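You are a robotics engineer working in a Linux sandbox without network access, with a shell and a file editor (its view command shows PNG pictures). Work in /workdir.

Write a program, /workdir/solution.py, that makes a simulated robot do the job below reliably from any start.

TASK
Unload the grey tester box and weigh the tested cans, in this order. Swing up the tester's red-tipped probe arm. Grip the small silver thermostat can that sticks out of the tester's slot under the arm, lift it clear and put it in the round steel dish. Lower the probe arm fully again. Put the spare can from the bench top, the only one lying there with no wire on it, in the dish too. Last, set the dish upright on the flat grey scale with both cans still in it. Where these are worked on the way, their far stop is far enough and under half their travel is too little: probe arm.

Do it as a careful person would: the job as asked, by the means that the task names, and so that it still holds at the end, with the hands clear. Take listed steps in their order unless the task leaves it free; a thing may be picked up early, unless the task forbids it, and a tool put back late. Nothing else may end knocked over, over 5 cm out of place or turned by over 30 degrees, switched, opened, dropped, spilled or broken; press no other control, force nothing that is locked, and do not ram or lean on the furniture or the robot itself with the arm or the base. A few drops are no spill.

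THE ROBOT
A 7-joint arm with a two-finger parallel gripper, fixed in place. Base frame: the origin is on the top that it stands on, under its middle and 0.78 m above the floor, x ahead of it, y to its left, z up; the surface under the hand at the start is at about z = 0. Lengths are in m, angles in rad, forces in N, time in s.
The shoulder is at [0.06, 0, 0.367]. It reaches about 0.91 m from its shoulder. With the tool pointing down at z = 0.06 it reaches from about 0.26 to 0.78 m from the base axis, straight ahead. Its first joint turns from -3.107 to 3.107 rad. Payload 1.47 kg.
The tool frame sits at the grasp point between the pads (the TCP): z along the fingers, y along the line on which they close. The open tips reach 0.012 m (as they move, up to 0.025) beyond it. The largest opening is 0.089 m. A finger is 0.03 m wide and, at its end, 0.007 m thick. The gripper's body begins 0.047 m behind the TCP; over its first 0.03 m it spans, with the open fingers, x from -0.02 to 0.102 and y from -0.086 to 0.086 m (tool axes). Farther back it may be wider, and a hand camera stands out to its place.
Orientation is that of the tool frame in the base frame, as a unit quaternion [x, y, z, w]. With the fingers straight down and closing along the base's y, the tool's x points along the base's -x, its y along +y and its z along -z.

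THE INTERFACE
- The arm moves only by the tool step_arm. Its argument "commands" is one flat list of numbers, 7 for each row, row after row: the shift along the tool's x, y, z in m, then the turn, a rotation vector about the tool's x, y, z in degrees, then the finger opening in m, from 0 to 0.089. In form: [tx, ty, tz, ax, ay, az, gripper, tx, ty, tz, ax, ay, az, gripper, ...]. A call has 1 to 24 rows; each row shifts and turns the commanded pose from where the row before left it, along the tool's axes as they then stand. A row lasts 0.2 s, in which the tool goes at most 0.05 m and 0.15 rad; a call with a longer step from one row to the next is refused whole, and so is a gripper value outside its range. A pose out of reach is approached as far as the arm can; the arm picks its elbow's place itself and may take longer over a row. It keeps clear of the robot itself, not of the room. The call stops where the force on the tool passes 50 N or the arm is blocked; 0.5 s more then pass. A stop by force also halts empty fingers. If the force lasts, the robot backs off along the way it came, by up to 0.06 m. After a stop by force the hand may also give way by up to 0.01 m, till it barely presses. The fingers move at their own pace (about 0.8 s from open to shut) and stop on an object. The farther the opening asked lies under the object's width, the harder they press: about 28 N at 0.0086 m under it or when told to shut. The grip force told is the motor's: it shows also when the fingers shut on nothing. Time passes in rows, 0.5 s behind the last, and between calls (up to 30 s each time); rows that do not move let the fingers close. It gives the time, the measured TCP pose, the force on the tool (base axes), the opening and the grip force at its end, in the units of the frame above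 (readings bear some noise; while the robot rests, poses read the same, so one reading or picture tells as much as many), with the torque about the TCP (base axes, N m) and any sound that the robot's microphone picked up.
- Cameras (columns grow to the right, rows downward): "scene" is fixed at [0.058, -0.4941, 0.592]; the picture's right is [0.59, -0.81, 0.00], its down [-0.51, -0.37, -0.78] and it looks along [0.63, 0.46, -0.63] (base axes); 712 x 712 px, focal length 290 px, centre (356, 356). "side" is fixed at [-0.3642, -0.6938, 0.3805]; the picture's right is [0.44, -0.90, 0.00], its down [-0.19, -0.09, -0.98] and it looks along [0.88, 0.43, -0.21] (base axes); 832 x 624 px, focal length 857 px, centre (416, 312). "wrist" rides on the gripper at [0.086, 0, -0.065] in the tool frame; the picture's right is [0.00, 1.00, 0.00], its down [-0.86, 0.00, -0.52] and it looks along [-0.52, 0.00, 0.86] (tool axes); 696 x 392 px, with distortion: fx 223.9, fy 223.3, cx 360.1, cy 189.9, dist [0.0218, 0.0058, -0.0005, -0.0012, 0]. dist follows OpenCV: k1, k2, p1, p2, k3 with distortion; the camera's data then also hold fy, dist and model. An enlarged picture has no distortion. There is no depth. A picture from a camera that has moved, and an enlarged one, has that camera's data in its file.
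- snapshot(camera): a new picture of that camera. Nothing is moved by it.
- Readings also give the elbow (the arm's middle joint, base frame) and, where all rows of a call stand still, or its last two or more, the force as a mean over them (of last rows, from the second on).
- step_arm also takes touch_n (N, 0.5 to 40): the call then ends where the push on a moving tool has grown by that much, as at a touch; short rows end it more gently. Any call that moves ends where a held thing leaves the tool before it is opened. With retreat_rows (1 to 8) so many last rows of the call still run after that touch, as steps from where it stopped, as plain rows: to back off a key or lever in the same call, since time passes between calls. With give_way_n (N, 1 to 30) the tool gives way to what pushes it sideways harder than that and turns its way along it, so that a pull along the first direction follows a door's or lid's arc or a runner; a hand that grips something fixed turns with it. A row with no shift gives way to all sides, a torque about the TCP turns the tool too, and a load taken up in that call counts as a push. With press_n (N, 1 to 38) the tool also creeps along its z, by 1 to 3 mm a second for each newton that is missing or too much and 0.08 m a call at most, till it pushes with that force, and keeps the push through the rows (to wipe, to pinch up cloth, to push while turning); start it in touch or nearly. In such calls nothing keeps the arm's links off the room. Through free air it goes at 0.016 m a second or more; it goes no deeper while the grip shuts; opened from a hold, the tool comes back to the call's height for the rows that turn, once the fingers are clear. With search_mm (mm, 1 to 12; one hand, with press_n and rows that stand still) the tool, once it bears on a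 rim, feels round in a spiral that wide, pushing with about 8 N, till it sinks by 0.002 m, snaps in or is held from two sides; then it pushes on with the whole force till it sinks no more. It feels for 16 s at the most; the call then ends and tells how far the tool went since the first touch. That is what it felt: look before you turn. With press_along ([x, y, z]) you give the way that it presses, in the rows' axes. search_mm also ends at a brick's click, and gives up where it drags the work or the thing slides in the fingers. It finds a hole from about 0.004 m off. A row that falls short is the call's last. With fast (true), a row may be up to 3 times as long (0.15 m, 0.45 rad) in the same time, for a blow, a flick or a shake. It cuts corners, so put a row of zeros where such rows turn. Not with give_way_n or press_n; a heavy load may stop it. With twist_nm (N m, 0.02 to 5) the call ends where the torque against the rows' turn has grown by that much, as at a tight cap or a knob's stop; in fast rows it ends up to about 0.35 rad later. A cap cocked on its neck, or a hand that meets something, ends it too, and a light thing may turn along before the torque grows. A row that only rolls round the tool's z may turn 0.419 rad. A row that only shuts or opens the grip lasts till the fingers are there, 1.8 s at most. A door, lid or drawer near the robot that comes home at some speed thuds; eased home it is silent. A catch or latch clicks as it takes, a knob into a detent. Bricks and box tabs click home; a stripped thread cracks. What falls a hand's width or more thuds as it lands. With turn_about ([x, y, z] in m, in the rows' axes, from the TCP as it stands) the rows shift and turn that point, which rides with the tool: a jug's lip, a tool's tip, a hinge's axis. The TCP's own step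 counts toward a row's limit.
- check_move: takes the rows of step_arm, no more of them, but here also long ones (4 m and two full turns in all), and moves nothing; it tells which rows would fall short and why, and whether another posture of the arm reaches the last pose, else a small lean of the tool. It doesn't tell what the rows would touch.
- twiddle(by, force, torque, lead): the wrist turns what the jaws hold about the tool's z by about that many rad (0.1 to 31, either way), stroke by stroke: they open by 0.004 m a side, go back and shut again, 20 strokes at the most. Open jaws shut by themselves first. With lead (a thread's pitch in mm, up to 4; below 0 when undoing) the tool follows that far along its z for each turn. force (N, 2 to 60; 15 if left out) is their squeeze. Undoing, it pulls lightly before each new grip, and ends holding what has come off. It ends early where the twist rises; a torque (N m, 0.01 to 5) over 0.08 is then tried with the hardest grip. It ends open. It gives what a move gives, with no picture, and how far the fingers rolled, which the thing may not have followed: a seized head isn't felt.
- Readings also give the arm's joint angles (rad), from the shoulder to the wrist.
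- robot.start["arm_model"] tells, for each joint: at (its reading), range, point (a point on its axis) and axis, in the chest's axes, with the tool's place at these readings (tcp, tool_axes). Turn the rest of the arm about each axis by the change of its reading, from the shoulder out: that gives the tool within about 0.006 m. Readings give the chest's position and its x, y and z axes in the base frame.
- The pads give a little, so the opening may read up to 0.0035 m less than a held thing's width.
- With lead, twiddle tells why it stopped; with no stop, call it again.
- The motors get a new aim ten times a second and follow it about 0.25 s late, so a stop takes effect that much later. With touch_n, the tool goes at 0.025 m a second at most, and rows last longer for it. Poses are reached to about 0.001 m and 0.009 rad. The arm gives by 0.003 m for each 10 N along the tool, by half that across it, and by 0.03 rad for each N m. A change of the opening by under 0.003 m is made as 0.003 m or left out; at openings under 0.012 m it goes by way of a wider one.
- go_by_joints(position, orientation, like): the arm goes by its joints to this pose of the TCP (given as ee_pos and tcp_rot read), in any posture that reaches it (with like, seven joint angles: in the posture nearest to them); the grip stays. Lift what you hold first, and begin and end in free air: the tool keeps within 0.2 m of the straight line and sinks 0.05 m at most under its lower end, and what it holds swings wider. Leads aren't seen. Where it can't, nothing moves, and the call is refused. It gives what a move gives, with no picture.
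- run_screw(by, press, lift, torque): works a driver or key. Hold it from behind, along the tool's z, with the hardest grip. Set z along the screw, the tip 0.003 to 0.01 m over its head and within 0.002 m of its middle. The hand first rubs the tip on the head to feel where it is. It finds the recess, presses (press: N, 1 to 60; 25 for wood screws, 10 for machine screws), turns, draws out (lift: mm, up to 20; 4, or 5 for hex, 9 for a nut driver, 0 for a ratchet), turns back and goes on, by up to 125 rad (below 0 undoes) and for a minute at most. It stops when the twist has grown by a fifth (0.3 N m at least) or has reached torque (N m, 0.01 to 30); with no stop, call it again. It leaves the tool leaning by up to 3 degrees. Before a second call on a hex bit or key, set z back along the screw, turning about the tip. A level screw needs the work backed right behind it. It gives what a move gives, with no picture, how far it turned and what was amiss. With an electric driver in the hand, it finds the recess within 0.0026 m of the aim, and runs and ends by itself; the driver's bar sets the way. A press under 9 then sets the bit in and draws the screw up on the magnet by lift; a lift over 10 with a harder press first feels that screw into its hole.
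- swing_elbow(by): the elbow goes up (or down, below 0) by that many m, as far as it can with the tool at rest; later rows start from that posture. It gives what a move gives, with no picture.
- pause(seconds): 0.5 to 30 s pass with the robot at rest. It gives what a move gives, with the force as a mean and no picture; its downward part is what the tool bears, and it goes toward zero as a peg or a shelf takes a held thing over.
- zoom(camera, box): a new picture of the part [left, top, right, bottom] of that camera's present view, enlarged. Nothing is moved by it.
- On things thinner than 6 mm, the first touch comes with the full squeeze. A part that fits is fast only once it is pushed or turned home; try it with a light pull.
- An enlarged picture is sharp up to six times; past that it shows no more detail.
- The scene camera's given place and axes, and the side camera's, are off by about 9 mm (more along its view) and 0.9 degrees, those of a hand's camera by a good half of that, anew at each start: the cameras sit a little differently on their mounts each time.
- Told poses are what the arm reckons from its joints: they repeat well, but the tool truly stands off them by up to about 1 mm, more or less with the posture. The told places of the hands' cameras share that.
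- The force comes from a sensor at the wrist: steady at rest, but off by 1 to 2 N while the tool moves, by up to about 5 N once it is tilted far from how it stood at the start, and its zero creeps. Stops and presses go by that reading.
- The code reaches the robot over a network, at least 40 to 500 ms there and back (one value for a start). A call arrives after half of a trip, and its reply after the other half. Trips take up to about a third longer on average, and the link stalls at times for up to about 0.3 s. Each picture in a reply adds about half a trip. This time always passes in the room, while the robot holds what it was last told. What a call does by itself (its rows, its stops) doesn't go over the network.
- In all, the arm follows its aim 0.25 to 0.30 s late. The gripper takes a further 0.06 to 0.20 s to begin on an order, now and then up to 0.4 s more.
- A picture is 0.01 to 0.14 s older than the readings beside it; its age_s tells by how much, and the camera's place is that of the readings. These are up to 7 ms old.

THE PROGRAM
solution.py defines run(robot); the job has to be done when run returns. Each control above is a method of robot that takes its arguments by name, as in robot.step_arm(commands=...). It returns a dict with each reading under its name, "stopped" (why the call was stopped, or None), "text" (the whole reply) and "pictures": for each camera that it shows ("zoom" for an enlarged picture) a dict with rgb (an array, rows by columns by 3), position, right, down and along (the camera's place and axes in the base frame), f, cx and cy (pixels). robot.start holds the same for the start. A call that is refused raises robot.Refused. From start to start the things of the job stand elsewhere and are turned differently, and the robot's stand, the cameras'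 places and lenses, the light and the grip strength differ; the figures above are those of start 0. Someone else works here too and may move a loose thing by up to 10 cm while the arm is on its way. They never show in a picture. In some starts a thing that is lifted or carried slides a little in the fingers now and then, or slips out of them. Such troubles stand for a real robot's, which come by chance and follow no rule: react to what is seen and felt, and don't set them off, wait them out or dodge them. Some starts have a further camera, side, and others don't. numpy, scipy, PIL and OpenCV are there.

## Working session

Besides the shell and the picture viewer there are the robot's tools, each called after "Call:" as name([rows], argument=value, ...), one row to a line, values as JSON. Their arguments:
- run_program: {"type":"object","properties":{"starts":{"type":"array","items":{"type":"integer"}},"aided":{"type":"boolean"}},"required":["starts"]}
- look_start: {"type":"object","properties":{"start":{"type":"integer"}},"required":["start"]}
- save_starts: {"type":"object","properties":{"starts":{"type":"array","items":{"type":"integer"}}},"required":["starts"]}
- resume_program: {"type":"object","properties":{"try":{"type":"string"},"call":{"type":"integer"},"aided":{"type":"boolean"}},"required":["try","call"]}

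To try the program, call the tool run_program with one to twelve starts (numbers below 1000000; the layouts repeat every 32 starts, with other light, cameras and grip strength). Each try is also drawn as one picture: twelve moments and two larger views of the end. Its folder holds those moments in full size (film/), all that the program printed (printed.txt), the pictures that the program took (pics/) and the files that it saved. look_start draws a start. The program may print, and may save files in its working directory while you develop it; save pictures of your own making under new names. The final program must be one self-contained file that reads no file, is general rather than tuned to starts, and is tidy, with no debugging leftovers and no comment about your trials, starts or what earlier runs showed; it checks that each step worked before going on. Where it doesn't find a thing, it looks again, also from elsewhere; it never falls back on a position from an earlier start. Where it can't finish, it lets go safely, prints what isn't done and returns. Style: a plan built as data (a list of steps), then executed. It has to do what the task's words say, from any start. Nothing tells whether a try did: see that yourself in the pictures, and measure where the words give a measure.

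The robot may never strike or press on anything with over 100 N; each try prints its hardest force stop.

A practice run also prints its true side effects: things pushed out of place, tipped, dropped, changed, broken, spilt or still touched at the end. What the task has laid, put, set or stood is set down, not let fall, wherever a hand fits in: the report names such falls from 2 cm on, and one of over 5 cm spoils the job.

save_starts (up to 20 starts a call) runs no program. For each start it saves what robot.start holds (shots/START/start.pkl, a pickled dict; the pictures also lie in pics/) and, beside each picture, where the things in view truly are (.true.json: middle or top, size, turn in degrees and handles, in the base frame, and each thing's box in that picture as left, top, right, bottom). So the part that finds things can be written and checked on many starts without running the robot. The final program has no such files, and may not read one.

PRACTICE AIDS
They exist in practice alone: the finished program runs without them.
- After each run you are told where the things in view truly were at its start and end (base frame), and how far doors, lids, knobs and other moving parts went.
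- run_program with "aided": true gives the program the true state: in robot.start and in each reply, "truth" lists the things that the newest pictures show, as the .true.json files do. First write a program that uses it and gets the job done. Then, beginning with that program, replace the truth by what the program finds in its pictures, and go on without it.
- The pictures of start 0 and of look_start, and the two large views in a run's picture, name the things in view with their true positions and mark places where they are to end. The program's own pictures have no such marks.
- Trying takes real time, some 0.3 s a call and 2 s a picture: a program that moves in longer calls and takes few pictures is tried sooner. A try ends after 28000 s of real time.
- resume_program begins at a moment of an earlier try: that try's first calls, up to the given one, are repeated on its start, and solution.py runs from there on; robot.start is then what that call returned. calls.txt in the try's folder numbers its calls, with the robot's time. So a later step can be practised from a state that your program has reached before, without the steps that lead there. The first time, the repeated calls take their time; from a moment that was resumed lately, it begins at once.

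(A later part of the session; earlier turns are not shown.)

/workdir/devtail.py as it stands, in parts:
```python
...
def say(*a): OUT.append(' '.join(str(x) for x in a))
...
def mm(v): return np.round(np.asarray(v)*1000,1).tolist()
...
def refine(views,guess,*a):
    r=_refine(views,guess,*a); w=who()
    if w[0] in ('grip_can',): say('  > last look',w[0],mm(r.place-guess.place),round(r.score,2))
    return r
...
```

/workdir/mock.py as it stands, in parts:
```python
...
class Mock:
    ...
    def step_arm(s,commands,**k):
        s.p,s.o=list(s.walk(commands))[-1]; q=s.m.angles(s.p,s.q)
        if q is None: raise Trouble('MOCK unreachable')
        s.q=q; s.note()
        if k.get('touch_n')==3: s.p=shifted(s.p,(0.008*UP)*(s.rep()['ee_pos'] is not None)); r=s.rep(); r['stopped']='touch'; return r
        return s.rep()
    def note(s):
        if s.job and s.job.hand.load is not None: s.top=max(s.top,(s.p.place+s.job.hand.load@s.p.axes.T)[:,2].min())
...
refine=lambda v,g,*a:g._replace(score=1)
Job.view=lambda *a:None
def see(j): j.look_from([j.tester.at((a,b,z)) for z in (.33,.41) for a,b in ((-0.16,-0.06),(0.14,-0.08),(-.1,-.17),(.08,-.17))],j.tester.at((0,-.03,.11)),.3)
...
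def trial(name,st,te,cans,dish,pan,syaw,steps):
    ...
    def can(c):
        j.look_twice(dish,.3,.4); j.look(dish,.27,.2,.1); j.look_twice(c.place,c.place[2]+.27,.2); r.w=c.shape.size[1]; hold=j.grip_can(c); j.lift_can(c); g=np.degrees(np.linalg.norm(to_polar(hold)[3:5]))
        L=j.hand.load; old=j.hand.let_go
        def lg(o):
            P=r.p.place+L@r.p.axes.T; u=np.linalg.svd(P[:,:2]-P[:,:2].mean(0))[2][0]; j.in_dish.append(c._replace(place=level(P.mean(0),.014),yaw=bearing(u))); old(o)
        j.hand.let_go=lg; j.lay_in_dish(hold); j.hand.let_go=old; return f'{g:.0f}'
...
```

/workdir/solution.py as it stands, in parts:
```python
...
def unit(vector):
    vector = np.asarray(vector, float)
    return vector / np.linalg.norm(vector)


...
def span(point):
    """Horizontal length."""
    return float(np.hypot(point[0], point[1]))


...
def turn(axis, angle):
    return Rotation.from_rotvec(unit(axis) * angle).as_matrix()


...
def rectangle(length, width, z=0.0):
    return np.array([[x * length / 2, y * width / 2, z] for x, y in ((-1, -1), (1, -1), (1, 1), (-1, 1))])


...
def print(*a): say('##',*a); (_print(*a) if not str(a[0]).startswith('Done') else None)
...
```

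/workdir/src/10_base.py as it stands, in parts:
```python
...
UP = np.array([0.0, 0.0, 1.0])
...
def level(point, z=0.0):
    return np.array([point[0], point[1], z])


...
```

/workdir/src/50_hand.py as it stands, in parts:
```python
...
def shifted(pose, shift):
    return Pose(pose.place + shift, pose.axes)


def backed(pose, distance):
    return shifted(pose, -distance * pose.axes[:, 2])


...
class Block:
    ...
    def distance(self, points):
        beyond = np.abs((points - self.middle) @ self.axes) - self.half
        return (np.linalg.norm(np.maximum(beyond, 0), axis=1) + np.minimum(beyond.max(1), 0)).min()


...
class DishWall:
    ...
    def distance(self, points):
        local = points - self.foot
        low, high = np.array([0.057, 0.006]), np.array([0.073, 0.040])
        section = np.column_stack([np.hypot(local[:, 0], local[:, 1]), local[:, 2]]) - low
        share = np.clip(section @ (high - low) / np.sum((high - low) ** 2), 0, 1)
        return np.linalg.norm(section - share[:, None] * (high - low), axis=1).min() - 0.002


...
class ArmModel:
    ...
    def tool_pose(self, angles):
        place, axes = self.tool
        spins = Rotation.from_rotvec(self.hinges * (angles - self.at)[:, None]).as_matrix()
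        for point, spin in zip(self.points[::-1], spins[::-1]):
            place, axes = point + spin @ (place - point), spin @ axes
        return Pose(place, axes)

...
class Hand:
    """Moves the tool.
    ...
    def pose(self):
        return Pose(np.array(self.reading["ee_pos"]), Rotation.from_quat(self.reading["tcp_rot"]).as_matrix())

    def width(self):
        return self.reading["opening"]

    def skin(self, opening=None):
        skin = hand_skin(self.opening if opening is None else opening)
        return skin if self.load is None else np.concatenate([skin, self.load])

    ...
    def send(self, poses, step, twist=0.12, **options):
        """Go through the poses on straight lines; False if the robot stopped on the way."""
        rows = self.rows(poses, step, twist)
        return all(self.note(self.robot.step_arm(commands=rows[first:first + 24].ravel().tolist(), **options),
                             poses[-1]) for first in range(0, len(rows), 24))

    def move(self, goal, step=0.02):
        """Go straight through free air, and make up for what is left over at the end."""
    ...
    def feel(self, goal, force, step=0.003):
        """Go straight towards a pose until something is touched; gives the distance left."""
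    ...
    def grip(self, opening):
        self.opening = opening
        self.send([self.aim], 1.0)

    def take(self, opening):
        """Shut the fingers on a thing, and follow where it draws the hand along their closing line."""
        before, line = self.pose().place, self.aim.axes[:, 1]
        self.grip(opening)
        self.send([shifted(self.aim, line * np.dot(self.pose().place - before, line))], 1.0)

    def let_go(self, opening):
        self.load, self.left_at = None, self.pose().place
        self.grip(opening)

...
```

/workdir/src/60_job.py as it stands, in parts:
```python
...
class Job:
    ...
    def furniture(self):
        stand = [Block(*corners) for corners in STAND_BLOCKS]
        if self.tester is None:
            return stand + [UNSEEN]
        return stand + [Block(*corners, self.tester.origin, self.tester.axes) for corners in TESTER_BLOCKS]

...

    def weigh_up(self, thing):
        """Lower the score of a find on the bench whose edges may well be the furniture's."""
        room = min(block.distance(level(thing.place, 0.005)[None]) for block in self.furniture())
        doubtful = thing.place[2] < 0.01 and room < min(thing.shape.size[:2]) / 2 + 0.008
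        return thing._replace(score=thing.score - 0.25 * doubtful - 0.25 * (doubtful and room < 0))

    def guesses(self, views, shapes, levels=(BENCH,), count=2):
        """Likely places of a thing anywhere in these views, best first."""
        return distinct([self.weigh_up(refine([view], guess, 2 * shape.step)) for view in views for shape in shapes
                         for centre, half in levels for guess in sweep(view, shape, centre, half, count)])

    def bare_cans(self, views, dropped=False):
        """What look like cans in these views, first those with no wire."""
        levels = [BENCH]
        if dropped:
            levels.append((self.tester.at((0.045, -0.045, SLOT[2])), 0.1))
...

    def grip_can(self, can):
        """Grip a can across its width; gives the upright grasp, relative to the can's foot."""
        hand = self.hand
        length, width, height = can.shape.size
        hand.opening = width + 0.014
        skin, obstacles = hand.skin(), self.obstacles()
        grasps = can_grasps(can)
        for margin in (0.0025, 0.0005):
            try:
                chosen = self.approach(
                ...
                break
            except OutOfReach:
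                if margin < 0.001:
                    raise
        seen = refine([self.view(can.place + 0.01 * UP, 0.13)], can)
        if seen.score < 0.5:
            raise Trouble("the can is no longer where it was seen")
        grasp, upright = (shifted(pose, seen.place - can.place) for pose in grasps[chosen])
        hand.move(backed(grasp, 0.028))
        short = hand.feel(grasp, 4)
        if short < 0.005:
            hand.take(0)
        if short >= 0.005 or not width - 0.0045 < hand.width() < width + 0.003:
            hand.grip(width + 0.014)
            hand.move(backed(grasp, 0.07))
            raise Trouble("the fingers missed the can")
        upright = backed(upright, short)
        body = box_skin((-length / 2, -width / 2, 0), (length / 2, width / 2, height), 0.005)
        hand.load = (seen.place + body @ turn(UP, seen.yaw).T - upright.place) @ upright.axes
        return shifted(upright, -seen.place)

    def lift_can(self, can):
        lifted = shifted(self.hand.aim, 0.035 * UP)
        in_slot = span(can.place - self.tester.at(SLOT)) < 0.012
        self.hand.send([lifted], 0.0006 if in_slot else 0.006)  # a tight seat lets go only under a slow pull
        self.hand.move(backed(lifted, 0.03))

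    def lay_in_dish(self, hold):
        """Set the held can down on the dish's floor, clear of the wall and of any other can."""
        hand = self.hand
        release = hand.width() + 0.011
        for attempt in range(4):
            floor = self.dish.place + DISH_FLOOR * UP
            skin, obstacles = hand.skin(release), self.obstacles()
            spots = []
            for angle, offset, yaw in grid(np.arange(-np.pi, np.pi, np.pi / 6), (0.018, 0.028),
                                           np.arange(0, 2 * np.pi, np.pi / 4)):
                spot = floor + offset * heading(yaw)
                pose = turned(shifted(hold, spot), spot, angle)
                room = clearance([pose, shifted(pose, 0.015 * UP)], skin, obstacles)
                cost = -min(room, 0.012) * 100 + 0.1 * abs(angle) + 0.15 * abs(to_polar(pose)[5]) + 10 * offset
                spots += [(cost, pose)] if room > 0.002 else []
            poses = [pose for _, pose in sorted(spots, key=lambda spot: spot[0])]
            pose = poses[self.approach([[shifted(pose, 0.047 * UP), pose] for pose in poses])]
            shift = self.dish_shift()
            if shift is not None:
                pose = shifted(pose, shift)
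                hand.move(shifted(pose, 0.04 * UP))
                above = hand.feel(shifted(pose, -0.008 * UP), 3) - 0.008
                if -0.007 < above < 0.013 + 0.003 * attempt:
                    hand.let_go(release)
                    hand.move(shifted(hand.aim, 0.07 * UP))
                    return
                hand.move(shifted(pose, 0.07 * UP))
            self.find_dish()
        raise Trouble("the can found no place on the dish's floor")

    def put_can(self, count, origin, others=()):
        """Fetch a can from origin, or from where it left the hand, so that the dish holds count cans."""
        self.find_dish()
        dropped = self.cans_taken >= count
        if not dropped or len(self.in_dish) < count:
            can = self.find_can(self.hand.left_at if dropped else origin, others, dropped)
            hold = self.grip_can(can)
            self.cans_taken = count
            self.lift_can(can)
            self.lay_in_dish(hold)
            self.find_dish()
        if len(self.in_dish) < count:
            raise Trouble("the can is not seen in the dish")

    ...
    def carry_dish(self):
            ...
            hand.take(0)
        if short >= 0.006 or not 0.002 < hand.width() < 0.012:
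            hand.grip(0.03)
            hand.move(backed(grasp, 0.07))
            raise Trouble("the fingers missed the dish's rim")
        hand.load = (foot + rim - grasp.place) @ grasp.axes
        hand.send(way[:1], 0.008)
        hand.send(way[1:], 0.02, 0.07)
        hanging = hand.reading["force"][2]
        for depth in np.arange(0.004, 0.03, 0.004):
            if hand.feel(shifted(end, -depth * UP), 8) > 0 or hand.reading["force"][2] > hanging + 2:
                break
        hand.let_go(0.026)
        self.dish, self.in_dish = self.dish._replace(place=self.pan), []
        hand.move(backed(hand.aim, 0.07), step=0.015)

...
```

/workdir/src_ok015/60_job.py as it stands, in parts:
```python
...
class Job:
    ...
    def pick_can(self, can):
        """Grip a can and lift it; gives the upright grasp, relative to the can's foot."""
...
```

View /workdir/v/a.jpg

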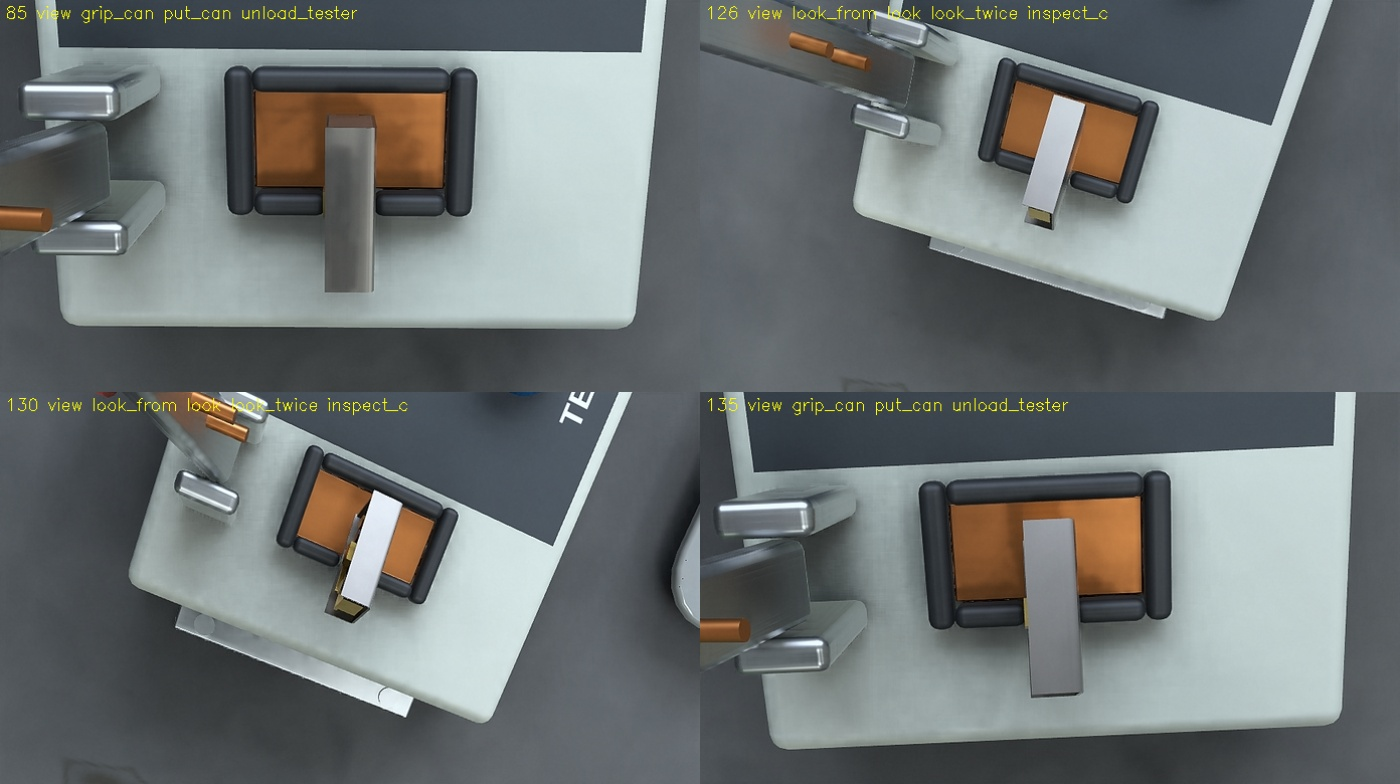

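```bash
cd /workdir && cat > exp_tail.py <<'E'

def run(robot):
    hand=Hand(robot); hand.opening=0.0
    def show(tag):
        r=hand.reading; tr=robot.snapshot(camera='wrist').get('truth',[])
        c=[t for t in tr if t['name']=='thermostat can' and t['centre'][2]>0.04 and t['centre'][2]<0.14]
        print(tag,np.round(np.array(r['ee_pos'])*1000,1).tolist(),r['force'],r['wrist_torque'],r['opening'],r['grip_force'],[(t['centre'],t['tilt'],t['yaw']) for t in c],(r['stopped'] or '')[:40])
    show(0)
    for i in range(14):
        hand.send([shifted(hand.aim,0.0024*UP)],0.00061); show(round(2.4*(i+1),1))
E
cat src/10_base.py src/20_view.py src/30_tester.py src/40_outline.py src/50_hand.py exp_tail.py > solution.py
```

```text
(no output)
```

Call:
resume_program(try="016_start262", call=89, aided=true)

```text
start 262: the program ran to its end; ended at 145 s after 29 calls; force stops 0; side effects: spare can is still touched; picture: runs/017_start262/film.png
truly, at the start (base frame, m): probe arm middle [0.625, 0.195, 0.081], turned to -3.0 degrees (shut -3.0, open 100.0); thermostat can middle [0.615, 0.205, 0.06], turned 0.0 degrees; steel parts dish middle [0.495, -0.051, 0.021], turned -12.0 degrees; thermostat can middle [0.24, 0.046, 0.009], turned -61.0 degrees; counting scale pan top [0.729, 0.003, 0.018], turned 0.0 degrees; thermostat middle [0.259, 0.135, 0.009], turned 92.0 degrees; thermostat middle [0.226, 0.173, 0.009], turned 97.0 degrees; lead wire middle [0.025, 0.129, 0.002]; lead wire middle [-0.007, 0.159, 0.002]; lead wire middle [0.033, 0.195, 0.002]; thermostat middle [0.266, 0.209, 0.009], turned 91.0 degrees; thermostat middle [0.214, 0.243, 0.009], turned 99.0 degrees; sleeve middle [0.361, 0.173, 0.006], turned 104.0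 degrees; sleeve middle [0.339, 0.197, 0.002], turned 62.0 degrees; thermostat middle [0.249, 0.277, 0.009], turned 82.0 degrees; lead wire middle [-0.019, 0.232, 0.002]
truly, at the end (base frame, m): probe arm middle [0.625, 0.263, 0.132], turned to 100.0 degrees (shut -3.0, open 100.0); thermostat can middle [0.618, 0.205, 0.091], turned 1.0 degrees; steel parts dish middle [0.495, -0.051, 0.021], turned -12.0 degrees; thermostat can middle [0.24, 0.046, 0.009], turned -61.0 degrees; counting scale pan top [0.729, 0.003, 0.018], turned 0.0 degrees; test key middle [0.685, 0.18, 0.055], slid to -0.0 (shut 0.0, open 0.004); tester power switch middle [0.73, 0.17, 0.058], slid to 0.0 (shut 0.0, open 0.018); sleeve middle [0.421, 0.212, 0.005], turned -92.0 degrees; sleeve middle [0.413, 0.214, 0.007], turned 37.0 degrees; marker pen middle [0.809, 0.18, 0.009], turned 90.0 degrees; sleeve middle [0.401, 0.243, 0.005], turned -94.0 degrees; insulating tape middle [0.799, 0.31, 0.01], turned 0.0 degrees; sleeve middle [0.381, 0.197, 0.019], turned 17.0 degrees; sleeve middle [0.384, 0.243, 0.006], turned -92.0 degrees; sleeve middle [0.377, 0.235, 0.009], turned -29.0 degrees; sleeve middle [0.374, 0.223, 0.006], turned -89.0 degrees
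truly, parts that move: probe arm turns from -3 (shut) to 100 (open) degrees: -3 at the start, -3 to 100 on the way, 100 at the end; test key slides from 0 (shut) to 4 (open) mm: -0 at the start, -0 to -0 on the way, -0 at the end; tester power switch slides from 0 (shut) to 18 (open) mm: 0 at the start, 0 to 0 on the way, 0 at the end; top second small parts cabinet drawer slides from 0 (shut) to 125 (open) mm: 0 at the start, 0 to 0 on the way, 0 at the end; top left small parts cabinet drawer slides from 0 (shut) to 125 (open) mm: 0 at the start, 0 to 0 on the way, 0 at the end; top third small parts cabinet drawer slides from 0 (shut) to 125 (open) mm: 0 at the start, 0 to 0 on the way, 0 at the end; second second small parts cabinet drawer slides from 0 (shut) to 125 (open) mm: 0 at the start, 0 to 0 on the way, 0 at the end; second left small parts cabinet drawer slides from 0 (shut) to 125 (open) mm: 0 at the start, 0 to 0 on the way, 0 at the end
0 [604.5, 205.4, 81.8] [0.5, 1.5, 0.3] [0.05, 0.02, -0.05] 0.0094 27.9 [([0.615, 0.205, 0.06], 0, 0.0)] 
2.4 [604.5, 205.4, 81.9] [2.2, 1.8, -3.6] [0.07, -0.01, -0.05] 0.0094 27.6 [([0.615, 0.205, 0.06], 0, 0.0)] 
4.8 [604.4, 205.4, 82.0] [5.2, 2.9, -9.1] [0.13, -0.05, -0.04] 0.0094 27.6 [([0.615, 0.205, 0.06], 0, 0.0)] 
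7.2 [604.3, 205.4, 82.3] [7.3, 3.8, -12.7] [0.12, -0.07, -0.05] 0.0094 27.7 [([0.615, 0.205, 0.061], 0, 0.0)] 
9.6 [604.4, 205.4, 82.6] [7.4, 4.3, -15.2] [0.14, -0.02, -0.06] 0.0094 28.2 [([0.615, 0.205, 0.061], 0, 0.0)] 
12.0 [603.5, 205.3, 84.0] [7.5, 4.5, -16.8] [0.14, -0.03, -0.05] 0.0094 28.0 [([0.614, 0.205, 0.062], 0, 0.0)] 
14.4 [603.1, 205.4, 85.0] [7.1, 5.0, -18.4] [0.14, -0.03, -0.07] 0.0094 27.7 [([0.614, 0.205, 0.063], 0, 0.0)] 
16.8 [602.6, 205.2, 86.7] [6.5, 5.1, -19.0] [0.17, 0.05, -0.06] 0.0094 27.5 [([0.613, 0.205, 0.064], 1, 0.0)] 
19.2 [601.8, 205.1, 88.8] [5.2, 4.3, -18.5] [0.17, 0.08, -0.07] 0.0094 27.9 [([0.613, 0.205, 0.065], 1, 0.0)] 
21.6 [601.5, 205.2, 90.8] [5.0, 4.5, -19.6] [0.17, 0.07, -0.08] 0.0094 27.8 [([0.613, 0.205, 0.066], 1, 0.0)] 
24.0 [605.4, 205.0, 106.3] [0.4, -0.2, -0.7] [0.04, 0.05, 0.03] 0.0094 27.8 [([0.618, 0.205, 0.082], 2, 1.0)] 
26.4 [606.0, 205.2, 109.6] [0.2, 0.0, -0.2] [0.0, 0.02, 0.02] 0.0094 28.0 [([0.618, 0.205, 0.084], 2, 1.0)] 
28.8 [606.1, 205.1, 111.4] [0.2, 0.0, -0.5] [0.0, 0.02, 0.01] 0.0094 28.1 [([0.618, 0.205, 0.086], 2, 1.0)] 
31.2 [605.8, 205.2, 114.0] [0.0, -0.2, 0.0] [0.03, 0.0, 0.02] 0.0094 28.0 [([0.618, 0.205, 0.088], 2, 1.0)] 
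33.6 [606.3, 205.0, 116.8] [-0.2, -0.2, 0.0] [0.04, -0.02, 0.02] 0.0094 27.7 [([0.618, 0.205, 0.091], 2, 1.0)]
```

```bash
cd /workdir && cat > exp_tail.py <<'E'

def run(robot):
    hand=Hand(robot); hand.opening=0.0
    def show(tag):
        r=hand.reading; tr=robot.snapshot(camera='wrist').get('truth',[])
        c=[t for t in tr if t['name']=='thermostat can' and t['centre'][2]>0.04 and t['centre'][2]<0.14]
        print(tag,np.round(np.array(r['ee_pos'])*1000,1).tolist(),r['force'],r['wrist_torque'],r['opening'],r['grip_force'],[(t['centre'],t['tilt'],t['yaw']) for t in c],(r['stopped'] or '')[:40])
    for i in range(2):
        hand.send([shifted(hand.aim,0.035/59*24*UP)],0.0006)
    show(1)
E
cat src/10_base.py src/20_view.py src/30_tester.py src/40_outline.py src/50_hand.py exp_tail.py > solution.py
```

```text
(no output)
```

Call:
resume_program(try="016_start262", call=89, aided=true)

```text
start 262: the program ran to its end; ended at 134 s after 3 calls; force stops 0; side effects: spare can is still touched; picture: runs/018_start262/film.png
truly, at the start (base frame, m): probe arm middle [0.625, 0.195, 0.081], turned to -3.0 degrees (shut -3.0, open 100.0); thermostat can middle [0.615, 0.205, 0.06], turned 0.0 degrees; steel parts dish middle [0.495, -0.051, 0.021], turned -12.0 degrees; thermostat can middle [0.24, 0.046, 0.009], turned -61.0 degrees; counting scale pan top [0.729, 0.003, 0.018], turned 0.0 degrees; thermostat middle [0.259, 0.135, 0.009], turned 92.0 degrees; thermostat middle [0.226, 0.173, 0.009], turned 97.0 degrees; lead wire middle [0.025, 0.129, 0.002]; lead wire middle [-0.007, 0.159, 0.002]; lead wire middle [0.033, 0.195, 0.002]; thermostat middle [0.266, 0.209, 0.009], turned 91.0 degrees; thermostat middle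 [0.214, 0.243, 0.009], turned 99.0 degrees; sleeve middle [0.361, 0.173, 0.006], turned 104.0 degrees; sleeve middle [0.339, 0.197, 0.002], turned 62.0 degrees; thermostat middle [0.249, 0.277, 0.009], turned 82.0 degrees; lead wire middle [-0.019, 0.232, 0.002]
truly, at the end (base frame, m): probe arm middle [0.625, 0.263, 0.132], turned to 100.0 degrees (shut -3.0, open 100.0); thermostat can middle [0.617, 0.206, 0.077], turned 1.0 degrees; steel parts dish middle [0.495, -0.051, 0.021], turned -12.0 degrees; thermostat can middle [0.24, 0.046, 0.009], turned -61.0 degrees; counting scale pan top [0.729, 0.003, 0.018], turned 0.0 degrees; test key middle [0.685, 0.18, 0.055], slid to -0.0 (shut 0.0, open 0.004); tester power switch middle [0.73, 0.17, 0.058], slid to 0.0 (shut 0.0, open 0.018); sleeve middle [0.421, 0.212, 0.005], turned -92.0 degrees; sleeve middle [0.413, 0.214, 0.007], turned 37.0 degrees; marker pen middle [0.809, 0.18, 0.009], turned 90.0 degrees; sleeve middle [0.401, 0.243, 0.005], turned -94.0 degrees; insulating tape middle [0.799, 0.31, 0.01], turned 0.0 degrees; sleeve middle [0.381, 0.197, 0.019], turned 17.0 degrees; sleeve middle [0.384, 0.243, 0.006], turned -92.0 degrees; sleeve middle [0.377, 0.235, 0.009], turned -29.0 degrees; sleeve middle [0.374, 0.223, 0.006], turned -89.0 degrees
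truly, parts that move: probe arm turns from -3 (shut) to 100 (open) degrees: -3 at the start, -3 to 100 on the way, 100 at the end; test key slides from 0 (shut) to 4 (open) mm: -0 at the start, -0 to -0 on the way, -0 at the end; tester power switch slides from 0 (shut) to 18 (open) mm: 0 at the start, 0 to 0 on the way, 0 at the end
1 [606.1, 205.6, 111.6] [0.2, 0.0, -0.3] [0.01, 0.02, 0.02] 0.0094 27.7 [([0.617, 0.206, 0.077], 18, 1.0)]
```

```bash
cd /workdir; cat > exp_tail.py <<'E'

def run(robot):
    hand=Hand(robot); hand.opening=0.0
    def show(tag):
        r=hand.reading; tr=robot.snapshot(camera='wrist').get('truth',[])
        c=[t for t in tr if t['name']=='thermostat can' and t['centre'][2]>0.04 and t['centre'][2]<0.14]
        print(tag,np.round(np.array(r['ee_pos'])*1000,1).tolist(),r['force'],r['opening'],[(t['centre'],t['tilt'],t['yaw']) for t in c],(r['stopped'] or '')[:40])
    seated=hand.aim
    for _ in range(6):
        rest=hand.reading['force'][2]
        while hand.pose().place[2]<seated.place[2]+0.003 and hand.aim.place[2]<seated.place[2]+0.03:
            hand.send([shifted(hand.aim,0.0024*UP)],0.00061)
        show('pulled')
        if hand.reading['force'][2]>rest-5: break
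        hand.send([hand.pose()],0.004); show('relaxed')
        hand.grip(hand.width()+0.006); hand.move(seated); show('open'); hand.take(0)
    hand.send([shifted(seated,0.035*UP)],0.006)
    show(1)
E
cat src/10_base.py src/20_view.py src/30_tester.py src/40_outline.py src/50_hand.py exp_tail.py > solution.py
```

```text
(no output)
```

Call:
resume_program(try="016_start262", call=89, aided=true)

```text
start 262: the program ran to its end; ended at 153 s after 30 calls; force stops 0; side effects: spare can is still touched; picture: runs/019_start262/film.png
truly, at the start (base frame, m): probe arm middle [0.625, 0.195, 0.081], turned to -3.0 degrees (shut -3.0, open 100.0); thermostat can middle [0.615, 0.205, 0.06], turned 0.0 degrees; steel parts dish middle [0.495, -0.051, 0.021], turned -12.0 degrees; thermostat can middle [0.24, 0.046, 0.009], turned -61.0 degrees; counting scale pan top [0.729, 0.003, 0.018], turned 0.0 degrees; thermostat middle [0.259, 0.135, 0.009], turned 92.0 degrees; thermostat middle [0.226, 0.173, 0.009], turned 97.0 degrees; lead wire middle [0.025, 0.129, 0.002]; lead wire middle [-0.007, 0.159, 0.002]; lead wire middle [0.033, 0.195, 0.002]; thermostat middle [0.266, 0.209, 0.009], turned 91.0 degrees; thermostat middle [0.214, 0.243, 0.009], turned 99.0 degrees; sleeve middle [0.361, 0.173, 0.006], turned 104.0 degrees; sleeve middle [0.339, 0.197, 0.002], turned 62.0 degrees; thermostat middle [0.249, 0.277, 0.009], turned 82.0 degrees; lead wire middle [-0.019, 0.232, 0.002]
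truly, at the end (base frame, m): probe arm middle [0.625, 0.263, 0.132], turned to 100.0 degrees (shut -3.0, open 100.0); thermostat can middle [0.616, 0.205, 0.101], turned 0.0 degrees; steel parts dish middle [0.495, -0.051, 0.021], turned -12.0 degrees; thermostat can middle [0.24, 0.046, 0.009], turned -61.0 degrees; counting scale pan top [0.729, 0.003, 0.018], turned 0.0 degrees; test key middle [0.685, 0.18, 0.055], slid to -0.0 (shut 0.0, open 0.004); tester power switch middle [0.73, 0.17, 0.058], slid to 0.0 (shut 0.0, open 0.018); sleeve middle [0.421, 0.212, 0.005], turned -92.0 degrees; sleeve middle [0.413, 0.214, 0.007], turned 37.0 degrees; marker pen middle [0.809, 0.18, 0.009], turned 90.0 degrees; sleeve middle [0.401, 0.243, 0.005], turned -94.0 degrees; sleeve middle [0.381, 0.197, 0.019], turned 17.0 degrees; insulating tape middle [0.799, 0.31, 0.01], turned 0.0 degrees; sleeve middle [0.384, 0.243, 0.006], turned -92.0 degrees; sleeve middle [0.377, 0.235, 0.009], turned -29.0 degrees; sleeve middle [0.374, 0.223, 0.006], turned -89.0 degrees
truly, parts that move: probe arm turns from -3 (shut) to 100 (open) degrees: -3 at the start, -3 to 100 on the way, 100 at the end; test key slides from 0 (shut) to 4 (open) mm: -0 at the start, -0 to -0 on the way, -0 at the end; tester power switch slides from 0 (shut) to 18 (open) mm: 0 at the start, 0 to 0 on the way, 0 at the end
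pulled [603.1, 205.2, 85.1] [7.1, 4.8, -18.2] 0.0094 [([0.614, 0.205, 0.063], 0, 0.0)] 
relaxed [603.1, 205.2, 85.4] [-2.2, 0.6, 0.3] 0.0094 [([0.614, 0.205, 0.063], 0, 0.0)] 
open [605.1, 204.8, 82.1] [0.3, -0.2, -0.1] 0.0148 [([0.614, 0.205, 0.06], 1, 0.0)] 
pulled [605.4, 205.4, 86.2] [-2.2, 0.1, -10.6] 0.0094 [([0.614, 0.205, 0.064], 0, 0.0)] 
relaxed [606.6, 205.6, 88.3] [1.1, -0.2, 2.5] 0.009 [([0.615, 0.205, 0.066], 1, 0.0)] 
open [605.3, 204.8, 81.9] [-0.1, -0.1, 0.1] 0.0148 [([0.616, 0.204, 0.065], 18, 0.0)] 
pulled [605.2, 205.2, 86.8] [0.0, -0.1, -0.2] 0.0094 [([0.616, 0.205, 0.07], 6, 0.0)] 
1 [605.4, 204.9, 117.8] [-0.2, 0.0, -0.1] 0.0094 [([0.616, 0.205, 0.101], 6, 0.0)]
```

```bash
cd /workdir && cat > exp_tail.py <<'E'

def run(robot):
    hand=Hand(robot); hand.opening=0.0
    def show(tag):
        r=hand.reading; tr=robot.snapshot(camera='wrist').get('truth',[])
        c=[t for t in tr if t['name']=='thermostat can' and t['centre'][2]>0.04 and t['centre'][2]<0.14]
        print(tag,np.round(np.array(r['ee_pos'])*1000,1).tolist(),r['force'],r['wrist_torque'],[(t['centre'],t['tilt'],t['yaw']) for t in c],(r['stopped'] or '')[:40])
    seated=hand.aim; rest=np.array([0.3,-0.1,-0.2])
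    for i in range(11):
        f=level(np.array(hand.reading['force'])-rest)
        hand.send([shifted(hand.aim,0.0024*UP+0.0004*f)],0.0009); show(i)
E
cat src/10_base.py src/20_view.py src/30_tester.py src/40_outline.py src/50_hand.py exp_tail.py > solution.py
```

```text
(no output)
```

Call:
resume_program(try="016_start262", call=89, aided=true)

```text
start 262: the program ran to its end; ended at 140 s after 22 calls; force stops 0; side effects: spare can is still touched; picture: runs/020_start262/film.png
truly, at the start (base frame, m): probe arm middle [0.625, 0.195, 0.081], turned to -3.0 degrees (shut -3.0, open 100.0); thermostat can middle [0.615, 0.205, 0.06], turned 0.0 degrees; steel parts dish middle [0.495, -0.051, 0.021], turned -12.0 degrees; thermostat can middle [0.24, 0.046, 0.009], turned -61.0 degrees; counting scale pan top [0.729, 0.003, 0.018], turned 0.0 degrees; thermostat middle [0.259, 0.135, 0.009], turned 92.0 degrees; thermostat middle [0.226, 0.173, 0.009], turned 97.0 degrees; lead wire middle [0.025, 0.129, 0.002]; lead wire middle [-0.007, 0.159, 0.002]; lead wire middle [0.033, 0.195, 0.002]; thermostat middle [0.266, 0.209, 0.009], turned 91.0 degrees; thermostat middle [0.214, 0.243, 0.009], turned 99.0 degrees; sleeve middle [0.361, 0.173, 0.006], turned 104.0 degrees; sleeve middle [0.339, 0.197, 0.002], turned 62.0 degrees; thermostat middle [0.249, 0.277, 0.009], turned 82.0 degrees; lead wire middle [-0.019, 0.232, 0.002]
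truly, at the end (base frame, m): probe arm middle [0.625, 0.263, 0.132], turned to 100.0 degrees (shut -3.0, open 100.0); thermostat can middle [0.616, 0.206, 0.087], turned 0.0 degrees; steel parts dish middle [0.495, -0.051, 0.021], turned -12.0 degrees; thermostat can middle [0.24, 0.046, 0.009], turned -61.0 degrees; counting scale pan top [0.729, 0.003, 0.018], turned 0.0 degrees; test key middle [0.685, 0.18, 0.055], slid to -0.0 (shut 0.0, open 0.004); tester power switch middle [0.73, 0.17, 0.058], slid to 0.0 (shut 0.0, open 0.018); sleeve middle [0.421, 0.212, 0.005], turned -92.0 degrees; sleeve middle [0.413, 0.214, 0.007], turned 37.0 degrees; marker pen middle [0.809, 0.18, 0.009], turned 90.0 degrees; sleeve middle [0.401, 0.243, 0.005], turned -94.0 degrees; insulating tape middle [0.799, 0.31, 0.01], turned 0.0 degrees; sleeve middle [0.381, 0.197, 0.019], turned 17.0 degrees; sleeve middle [0.384, 0.243, 0.006], turned -92.0 degrees; sleeve middle [0.377, 0.235, 0.009], turned -29.0 degrees; sleeve middle [0.374, 0.223, 0.006], turned -89.0 degrees
truly, parts that move: probe arm turns from -3 (shut) to 100 (open) degrees: -3 at the start, -3 to 100 on the way, 100 at the end; test key slides from 0 (shut) to 4 (open) mm: -0 at the start, -0 to -0 on the way, -0 at the end; tester power switch slides from 0 (shut) to 18 (open) mm: 0 at the start, 0 to 0 on the way, 0 at the end
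0 [604.5, 205.4, 81.8] [2.2, 1.7, -3.5] [0.09, 0.0, -0.04] [([0.615, 0.205, 0.06], 0, 0.0)] 
1 [604.5, 205.4, 82.0] [3.5, 1.3, -6.5] [0.11, 0.0, -0.03] [([0.615, 0.205, 0.06], 0, 0.0)] 
2 [604.7, 205.5, 82.2] [-0.6, -0.5, -12.0] [0.07, 0.14, -0.06] [([0.615, 0.205, 0.061], 1, 0.0)] 
3 [605.1, 205.5, 85.5] [-1.6, -1.2, -12.9] [-0.01, 0.14, -0.09] [([0.616, 0.205, 0.064], 0, 0.0)] 
4 [604.6, 205.3, 92.8] [0.1, 0.0, 0.1] [0.01, 0.02, 0.01] [([0.615, 0.205, 0.071], 0, 0.0)] 
5 [606.1, 206.3, 95.7] [0.1, -0.1, 0.0] [0.03, 0.03, 0.02] [([0.616, 0.206, 0.074], 0, 0.0)] 
6 [605.6, 206.2, 97.9] [0.1, 0.1, -0.2] [-0.01, 0.02, 0.02] [([0.616, 0.206, 0.076], 0, 0.0)] 
7 [605.5, 206.4, 100.6] [0.1, -0.2, -0.2] [0.05, 0.01, 0.02] [([0.616, 0.206, 0.079], 0, 0.0)] 
8 [605.6, 206.4, 102.6] [0.2, -0.1, -0.2] [0.03, 0.04, 0.01] [([0.616, 0.206, 0.081], 0, 0.0)] 
9 [605.5, 206.2, 105.9] [0.0, -0.1, 0.0] [0.02, 0.01, 0.02] [([0.616, 0.206, 0.084], 0, 0.0)] 
10 [605.5, 206.0, 108.8] [0.1, -0.1, -0.2] [0.02, 0.01, 0.01] [([0.616, 0.206, 0.087], 0, 0.0)]
```

```bash
cd /workdir; python3 - <<'E'
def sub(f,a,b):
    s=open(f).read(); assert s.count(a)==1,(f,a,s.count(a)); open(f,'w').write(s.replace(a,b))
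f='src/50_hand.py'
sub(f,'''    def let_go(self, opening):''','''    def draw_up(self, height, idle):
        """Lift in short pulls that give way sideways, so that a thing cannot jam in a tight seat.

        idle is the force that the wrist reads when nothing is touched.
        """
        start = self.aim
        while self.pose().place[2] < start.place[2] + 0.01 and self.aim.place[2] < start.place[2] + height:
            self.send([shifted(self.aim, 0.0024 * UP + 0.0004 * level(self.force() - idle))], 0.0009)
        self.send([shifted(start, height * UP)], 0.006)

    def let_go(self, opening):''')
sub(f,'''    def skin(self, opening=None):''','''    def force(self):
        return np.array(self.reading["force"])

    def skin(self, opening=None):''')
f='src/60_job.py'
s=open(f).read(); a=s.index('    def lift_can(self'); b=s.index('    def lay_in_dish')
open(f,'w').write(s[:a]+s[b:])
sub(f,'''    def grip_can(self, can):
        """Grip a can across its width; gives the upright grasp, relative to the can's foot."""''','''    def pick_can(self, can, count):
        """Grip the job's can number count and lift it; gives the upright grasp, relative to the can's foot."""''')
sub(f,'''        hand.move(backed(grasp, 0.028))
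        short = hand.feel(grasp, 4)
''','''        hand.move(backed(grasp, 0.028))
        idle = hand.force()
        short = hand.feel(grasp, 4)
''')
sub(f,'''        return shifted(upright, -seen.place)
''','''        self.cans_taken = count
        hand.draw_up(0.035, idle)
        hand.move(backed(hand.aim, 0.03))
        return shifted(upright, -seen.place)
''')
sub(f,'''            hold = self.grip_can(can)
            self.cans_taken = count
            self.lift_can(can)
            self.lay_in_dish(hold)
''','''            self.lay_in_dish(self.pick_can(can, count))
''')
sub(f,'hanging = hand.reading["force"][2]','hanging = hand.force()[2]')
sub(f,'hand.reading["force"][2] > hanging + 2','hand.force()[2] > hanging + 2')
s=open(f).read(); a=s.index('    def weigh_up(self'); b=s.index('    def guesses')
open(f,'w').write(s[:a]+'''    def weigh_up(self, thing):
        """Lower the score of a find whose edges may well be the furniture's."""
        def room(points):
            return min(block.distance(points) for block in self.furniture())

        length, width, height = thing.shape.size
        if thing.place[2] < 0.01:
            free = room(level(thing.place, 0.005)[None])
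            doubts = int(free < min(length, width) / 2 + 0.008) + int(free < 0)
        else:
            corners = rectangle(length - 0.004, width - 0.004, height - 0.006) @ turn(UP, thing.yaw).T
            doubts = int(room(thing.place + corners) < 0)
        return thing._replace(score=thing.score - 0.25 * doubts)

'''+s[b:])
sub('devtail.py',"('grip_can',)","('pick_can',)")
sub('mock.py','hold=j.grip_can(c); j.lift_can(c);','hold=j.pick_can(c,1);')
sub('devtail.py','''def run(robot):
    t0=time.process_time()''','''def drop(hand):
    say('DEV DROP at',mm(hand.pose().place))
    r=hand.robot; r.step_arm(commands=[0]*6+[hand.width()+0.012]); rep=r.step_arm(commands=([0]*6+[0.0])*2); hand.note(rep,hand.aim)
def install(opt):
    """opt: (kind, nth, share)"""
    kind,nth,share=opt; state={'n':0}
    def due(): state['n']+=1; return state['n']==nth
    if kind=='lift':
        old=Hand.draw_up
        def f(h,*a):
            old(h,*a)
            if due(): h.move(backed(h.aim,0.03*share+0.001)); drop(h)
        Hand.draw_up=f
    if kind=='carry':
        old=Hand.swing
        def f(h,goal,angles,*a):
            if h.load is not None and due():
                q=np.array(h.reading['joint angles']); q=q+(angles-q)*share; old(h,h.model.tool_pose(q),q); drop(h)
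            return old(h,goal,angles,*a)
        Hand.swing=f
    if kind=='dish':
        old=Hand.send
        def f(h,poses,*a,**k):
            if len(poses)==6 and h.load is not None and due():
                if share: old(h,poses[:share],*a,**k)
                drop(h)
            return old(h,poses,*a,**k)
        Hand.send=f
    if kind in('fool_dish','fool_can'):
        name='pick_can' if kind=='fool_can' else share; old=getattr(Job,name)
        def f(j,*a):
            if due():
                d=0.07*unit(level(j.dish.place)); say('DEV FOOL')
                if kind=='fool_dish': j.dish=j.dish._replace(place=j.dish.place-d); j.in_dish=[c._replace(place=c.place-d) for c in j.in_dish]
                else: a=(a[0]._replace(place=a[0].place+d),*a[1:]); j.on_bench=[a[0]]
            return old(j,*a)
        setattr(Job,name,f)
def run(robot):
    import itertools
    key=[t['centre'] for t in robot.start.get('truth',[]) if t['name']=='steel parts dish']
    for where,opts in OPTS:
        if key and span(np.subtract(key[0][:2],where))<0.004:
            for o in opts: install(o)
    t0=time.process_time()''')
E
cat > mk.sh <<'E'
#!/bin/sh
# mk.sh [dev]: build solution.py
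cd /workdir; if [ "$1" = dev ]; then cat src/*.py devopts.py devtail.py > solution.py; else cat src/*.py > solution.py; fi; python3 -m py_compile solution.py
E
cat > devopts.py <<'E'
OPTS=[((0.495,-0.051),[('lift',1,1.0)]),          # layout 6
      ((0.557,-0.002),[('carry',1,0.35)]),        # layout 7
      ((0.342,0.025),[('dish',1,4)]),             # layout 1
      ((0.492,-0.428),[('dish',1,1),('lift',1,0.0)]),           # layout 0
      ((0.363,-0.014),[('carry',2,0.5)]),         # layout 5
      ((0.336,-0.426),[('fool_dish',1,'lay_in_dish'),('fool_can',2,0),('fool_dish',1,'carry_dish')]),  # layout 2
]
E
./mk.sh dev; python3 mock.py layouts 0 5 6 2>&1 | tail -5
```

```text
  File "<string>", line 1100, in lay_in_dish
  File "<string>", line 968, in dish_shift
  File "<string>", line 375, in best_fit
  File "<string>", line 298, in sweep
AttributeError: 'NoneType' object has no attribute 'shows'
```

```bash
cd /workdir && sed -i 's/^Job.view=lambda \*a:None/Job.view=lambda *a:None; Job.dish_shift=lambda j:np.zeros(3)/' mock.py && python3 mock.py layouts 0 5 6 2>&1 | tail -5
```

```text
0 te0.77 d[0.49, -0.43] c[0.25, -0.13]170 p0.84 | up 1s | can1(30) z111 3s | down 1s | can2(0) z80 3s | dish z50 4s
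5 te0.58 d[0.36, -0.01] c[0.34, 0.11]91 p0.67 | up 1s | can1(15) z150 4s | down 1s | can2(0) z65 3s | dish z50 4s
6 te0.67 d[0.5, -0.05] c[0.24, 0.05]119 p0.73 | up 1s | can1(30) z111 3s | down 1s | can2(0) z64 3s | dish z50 4s
```

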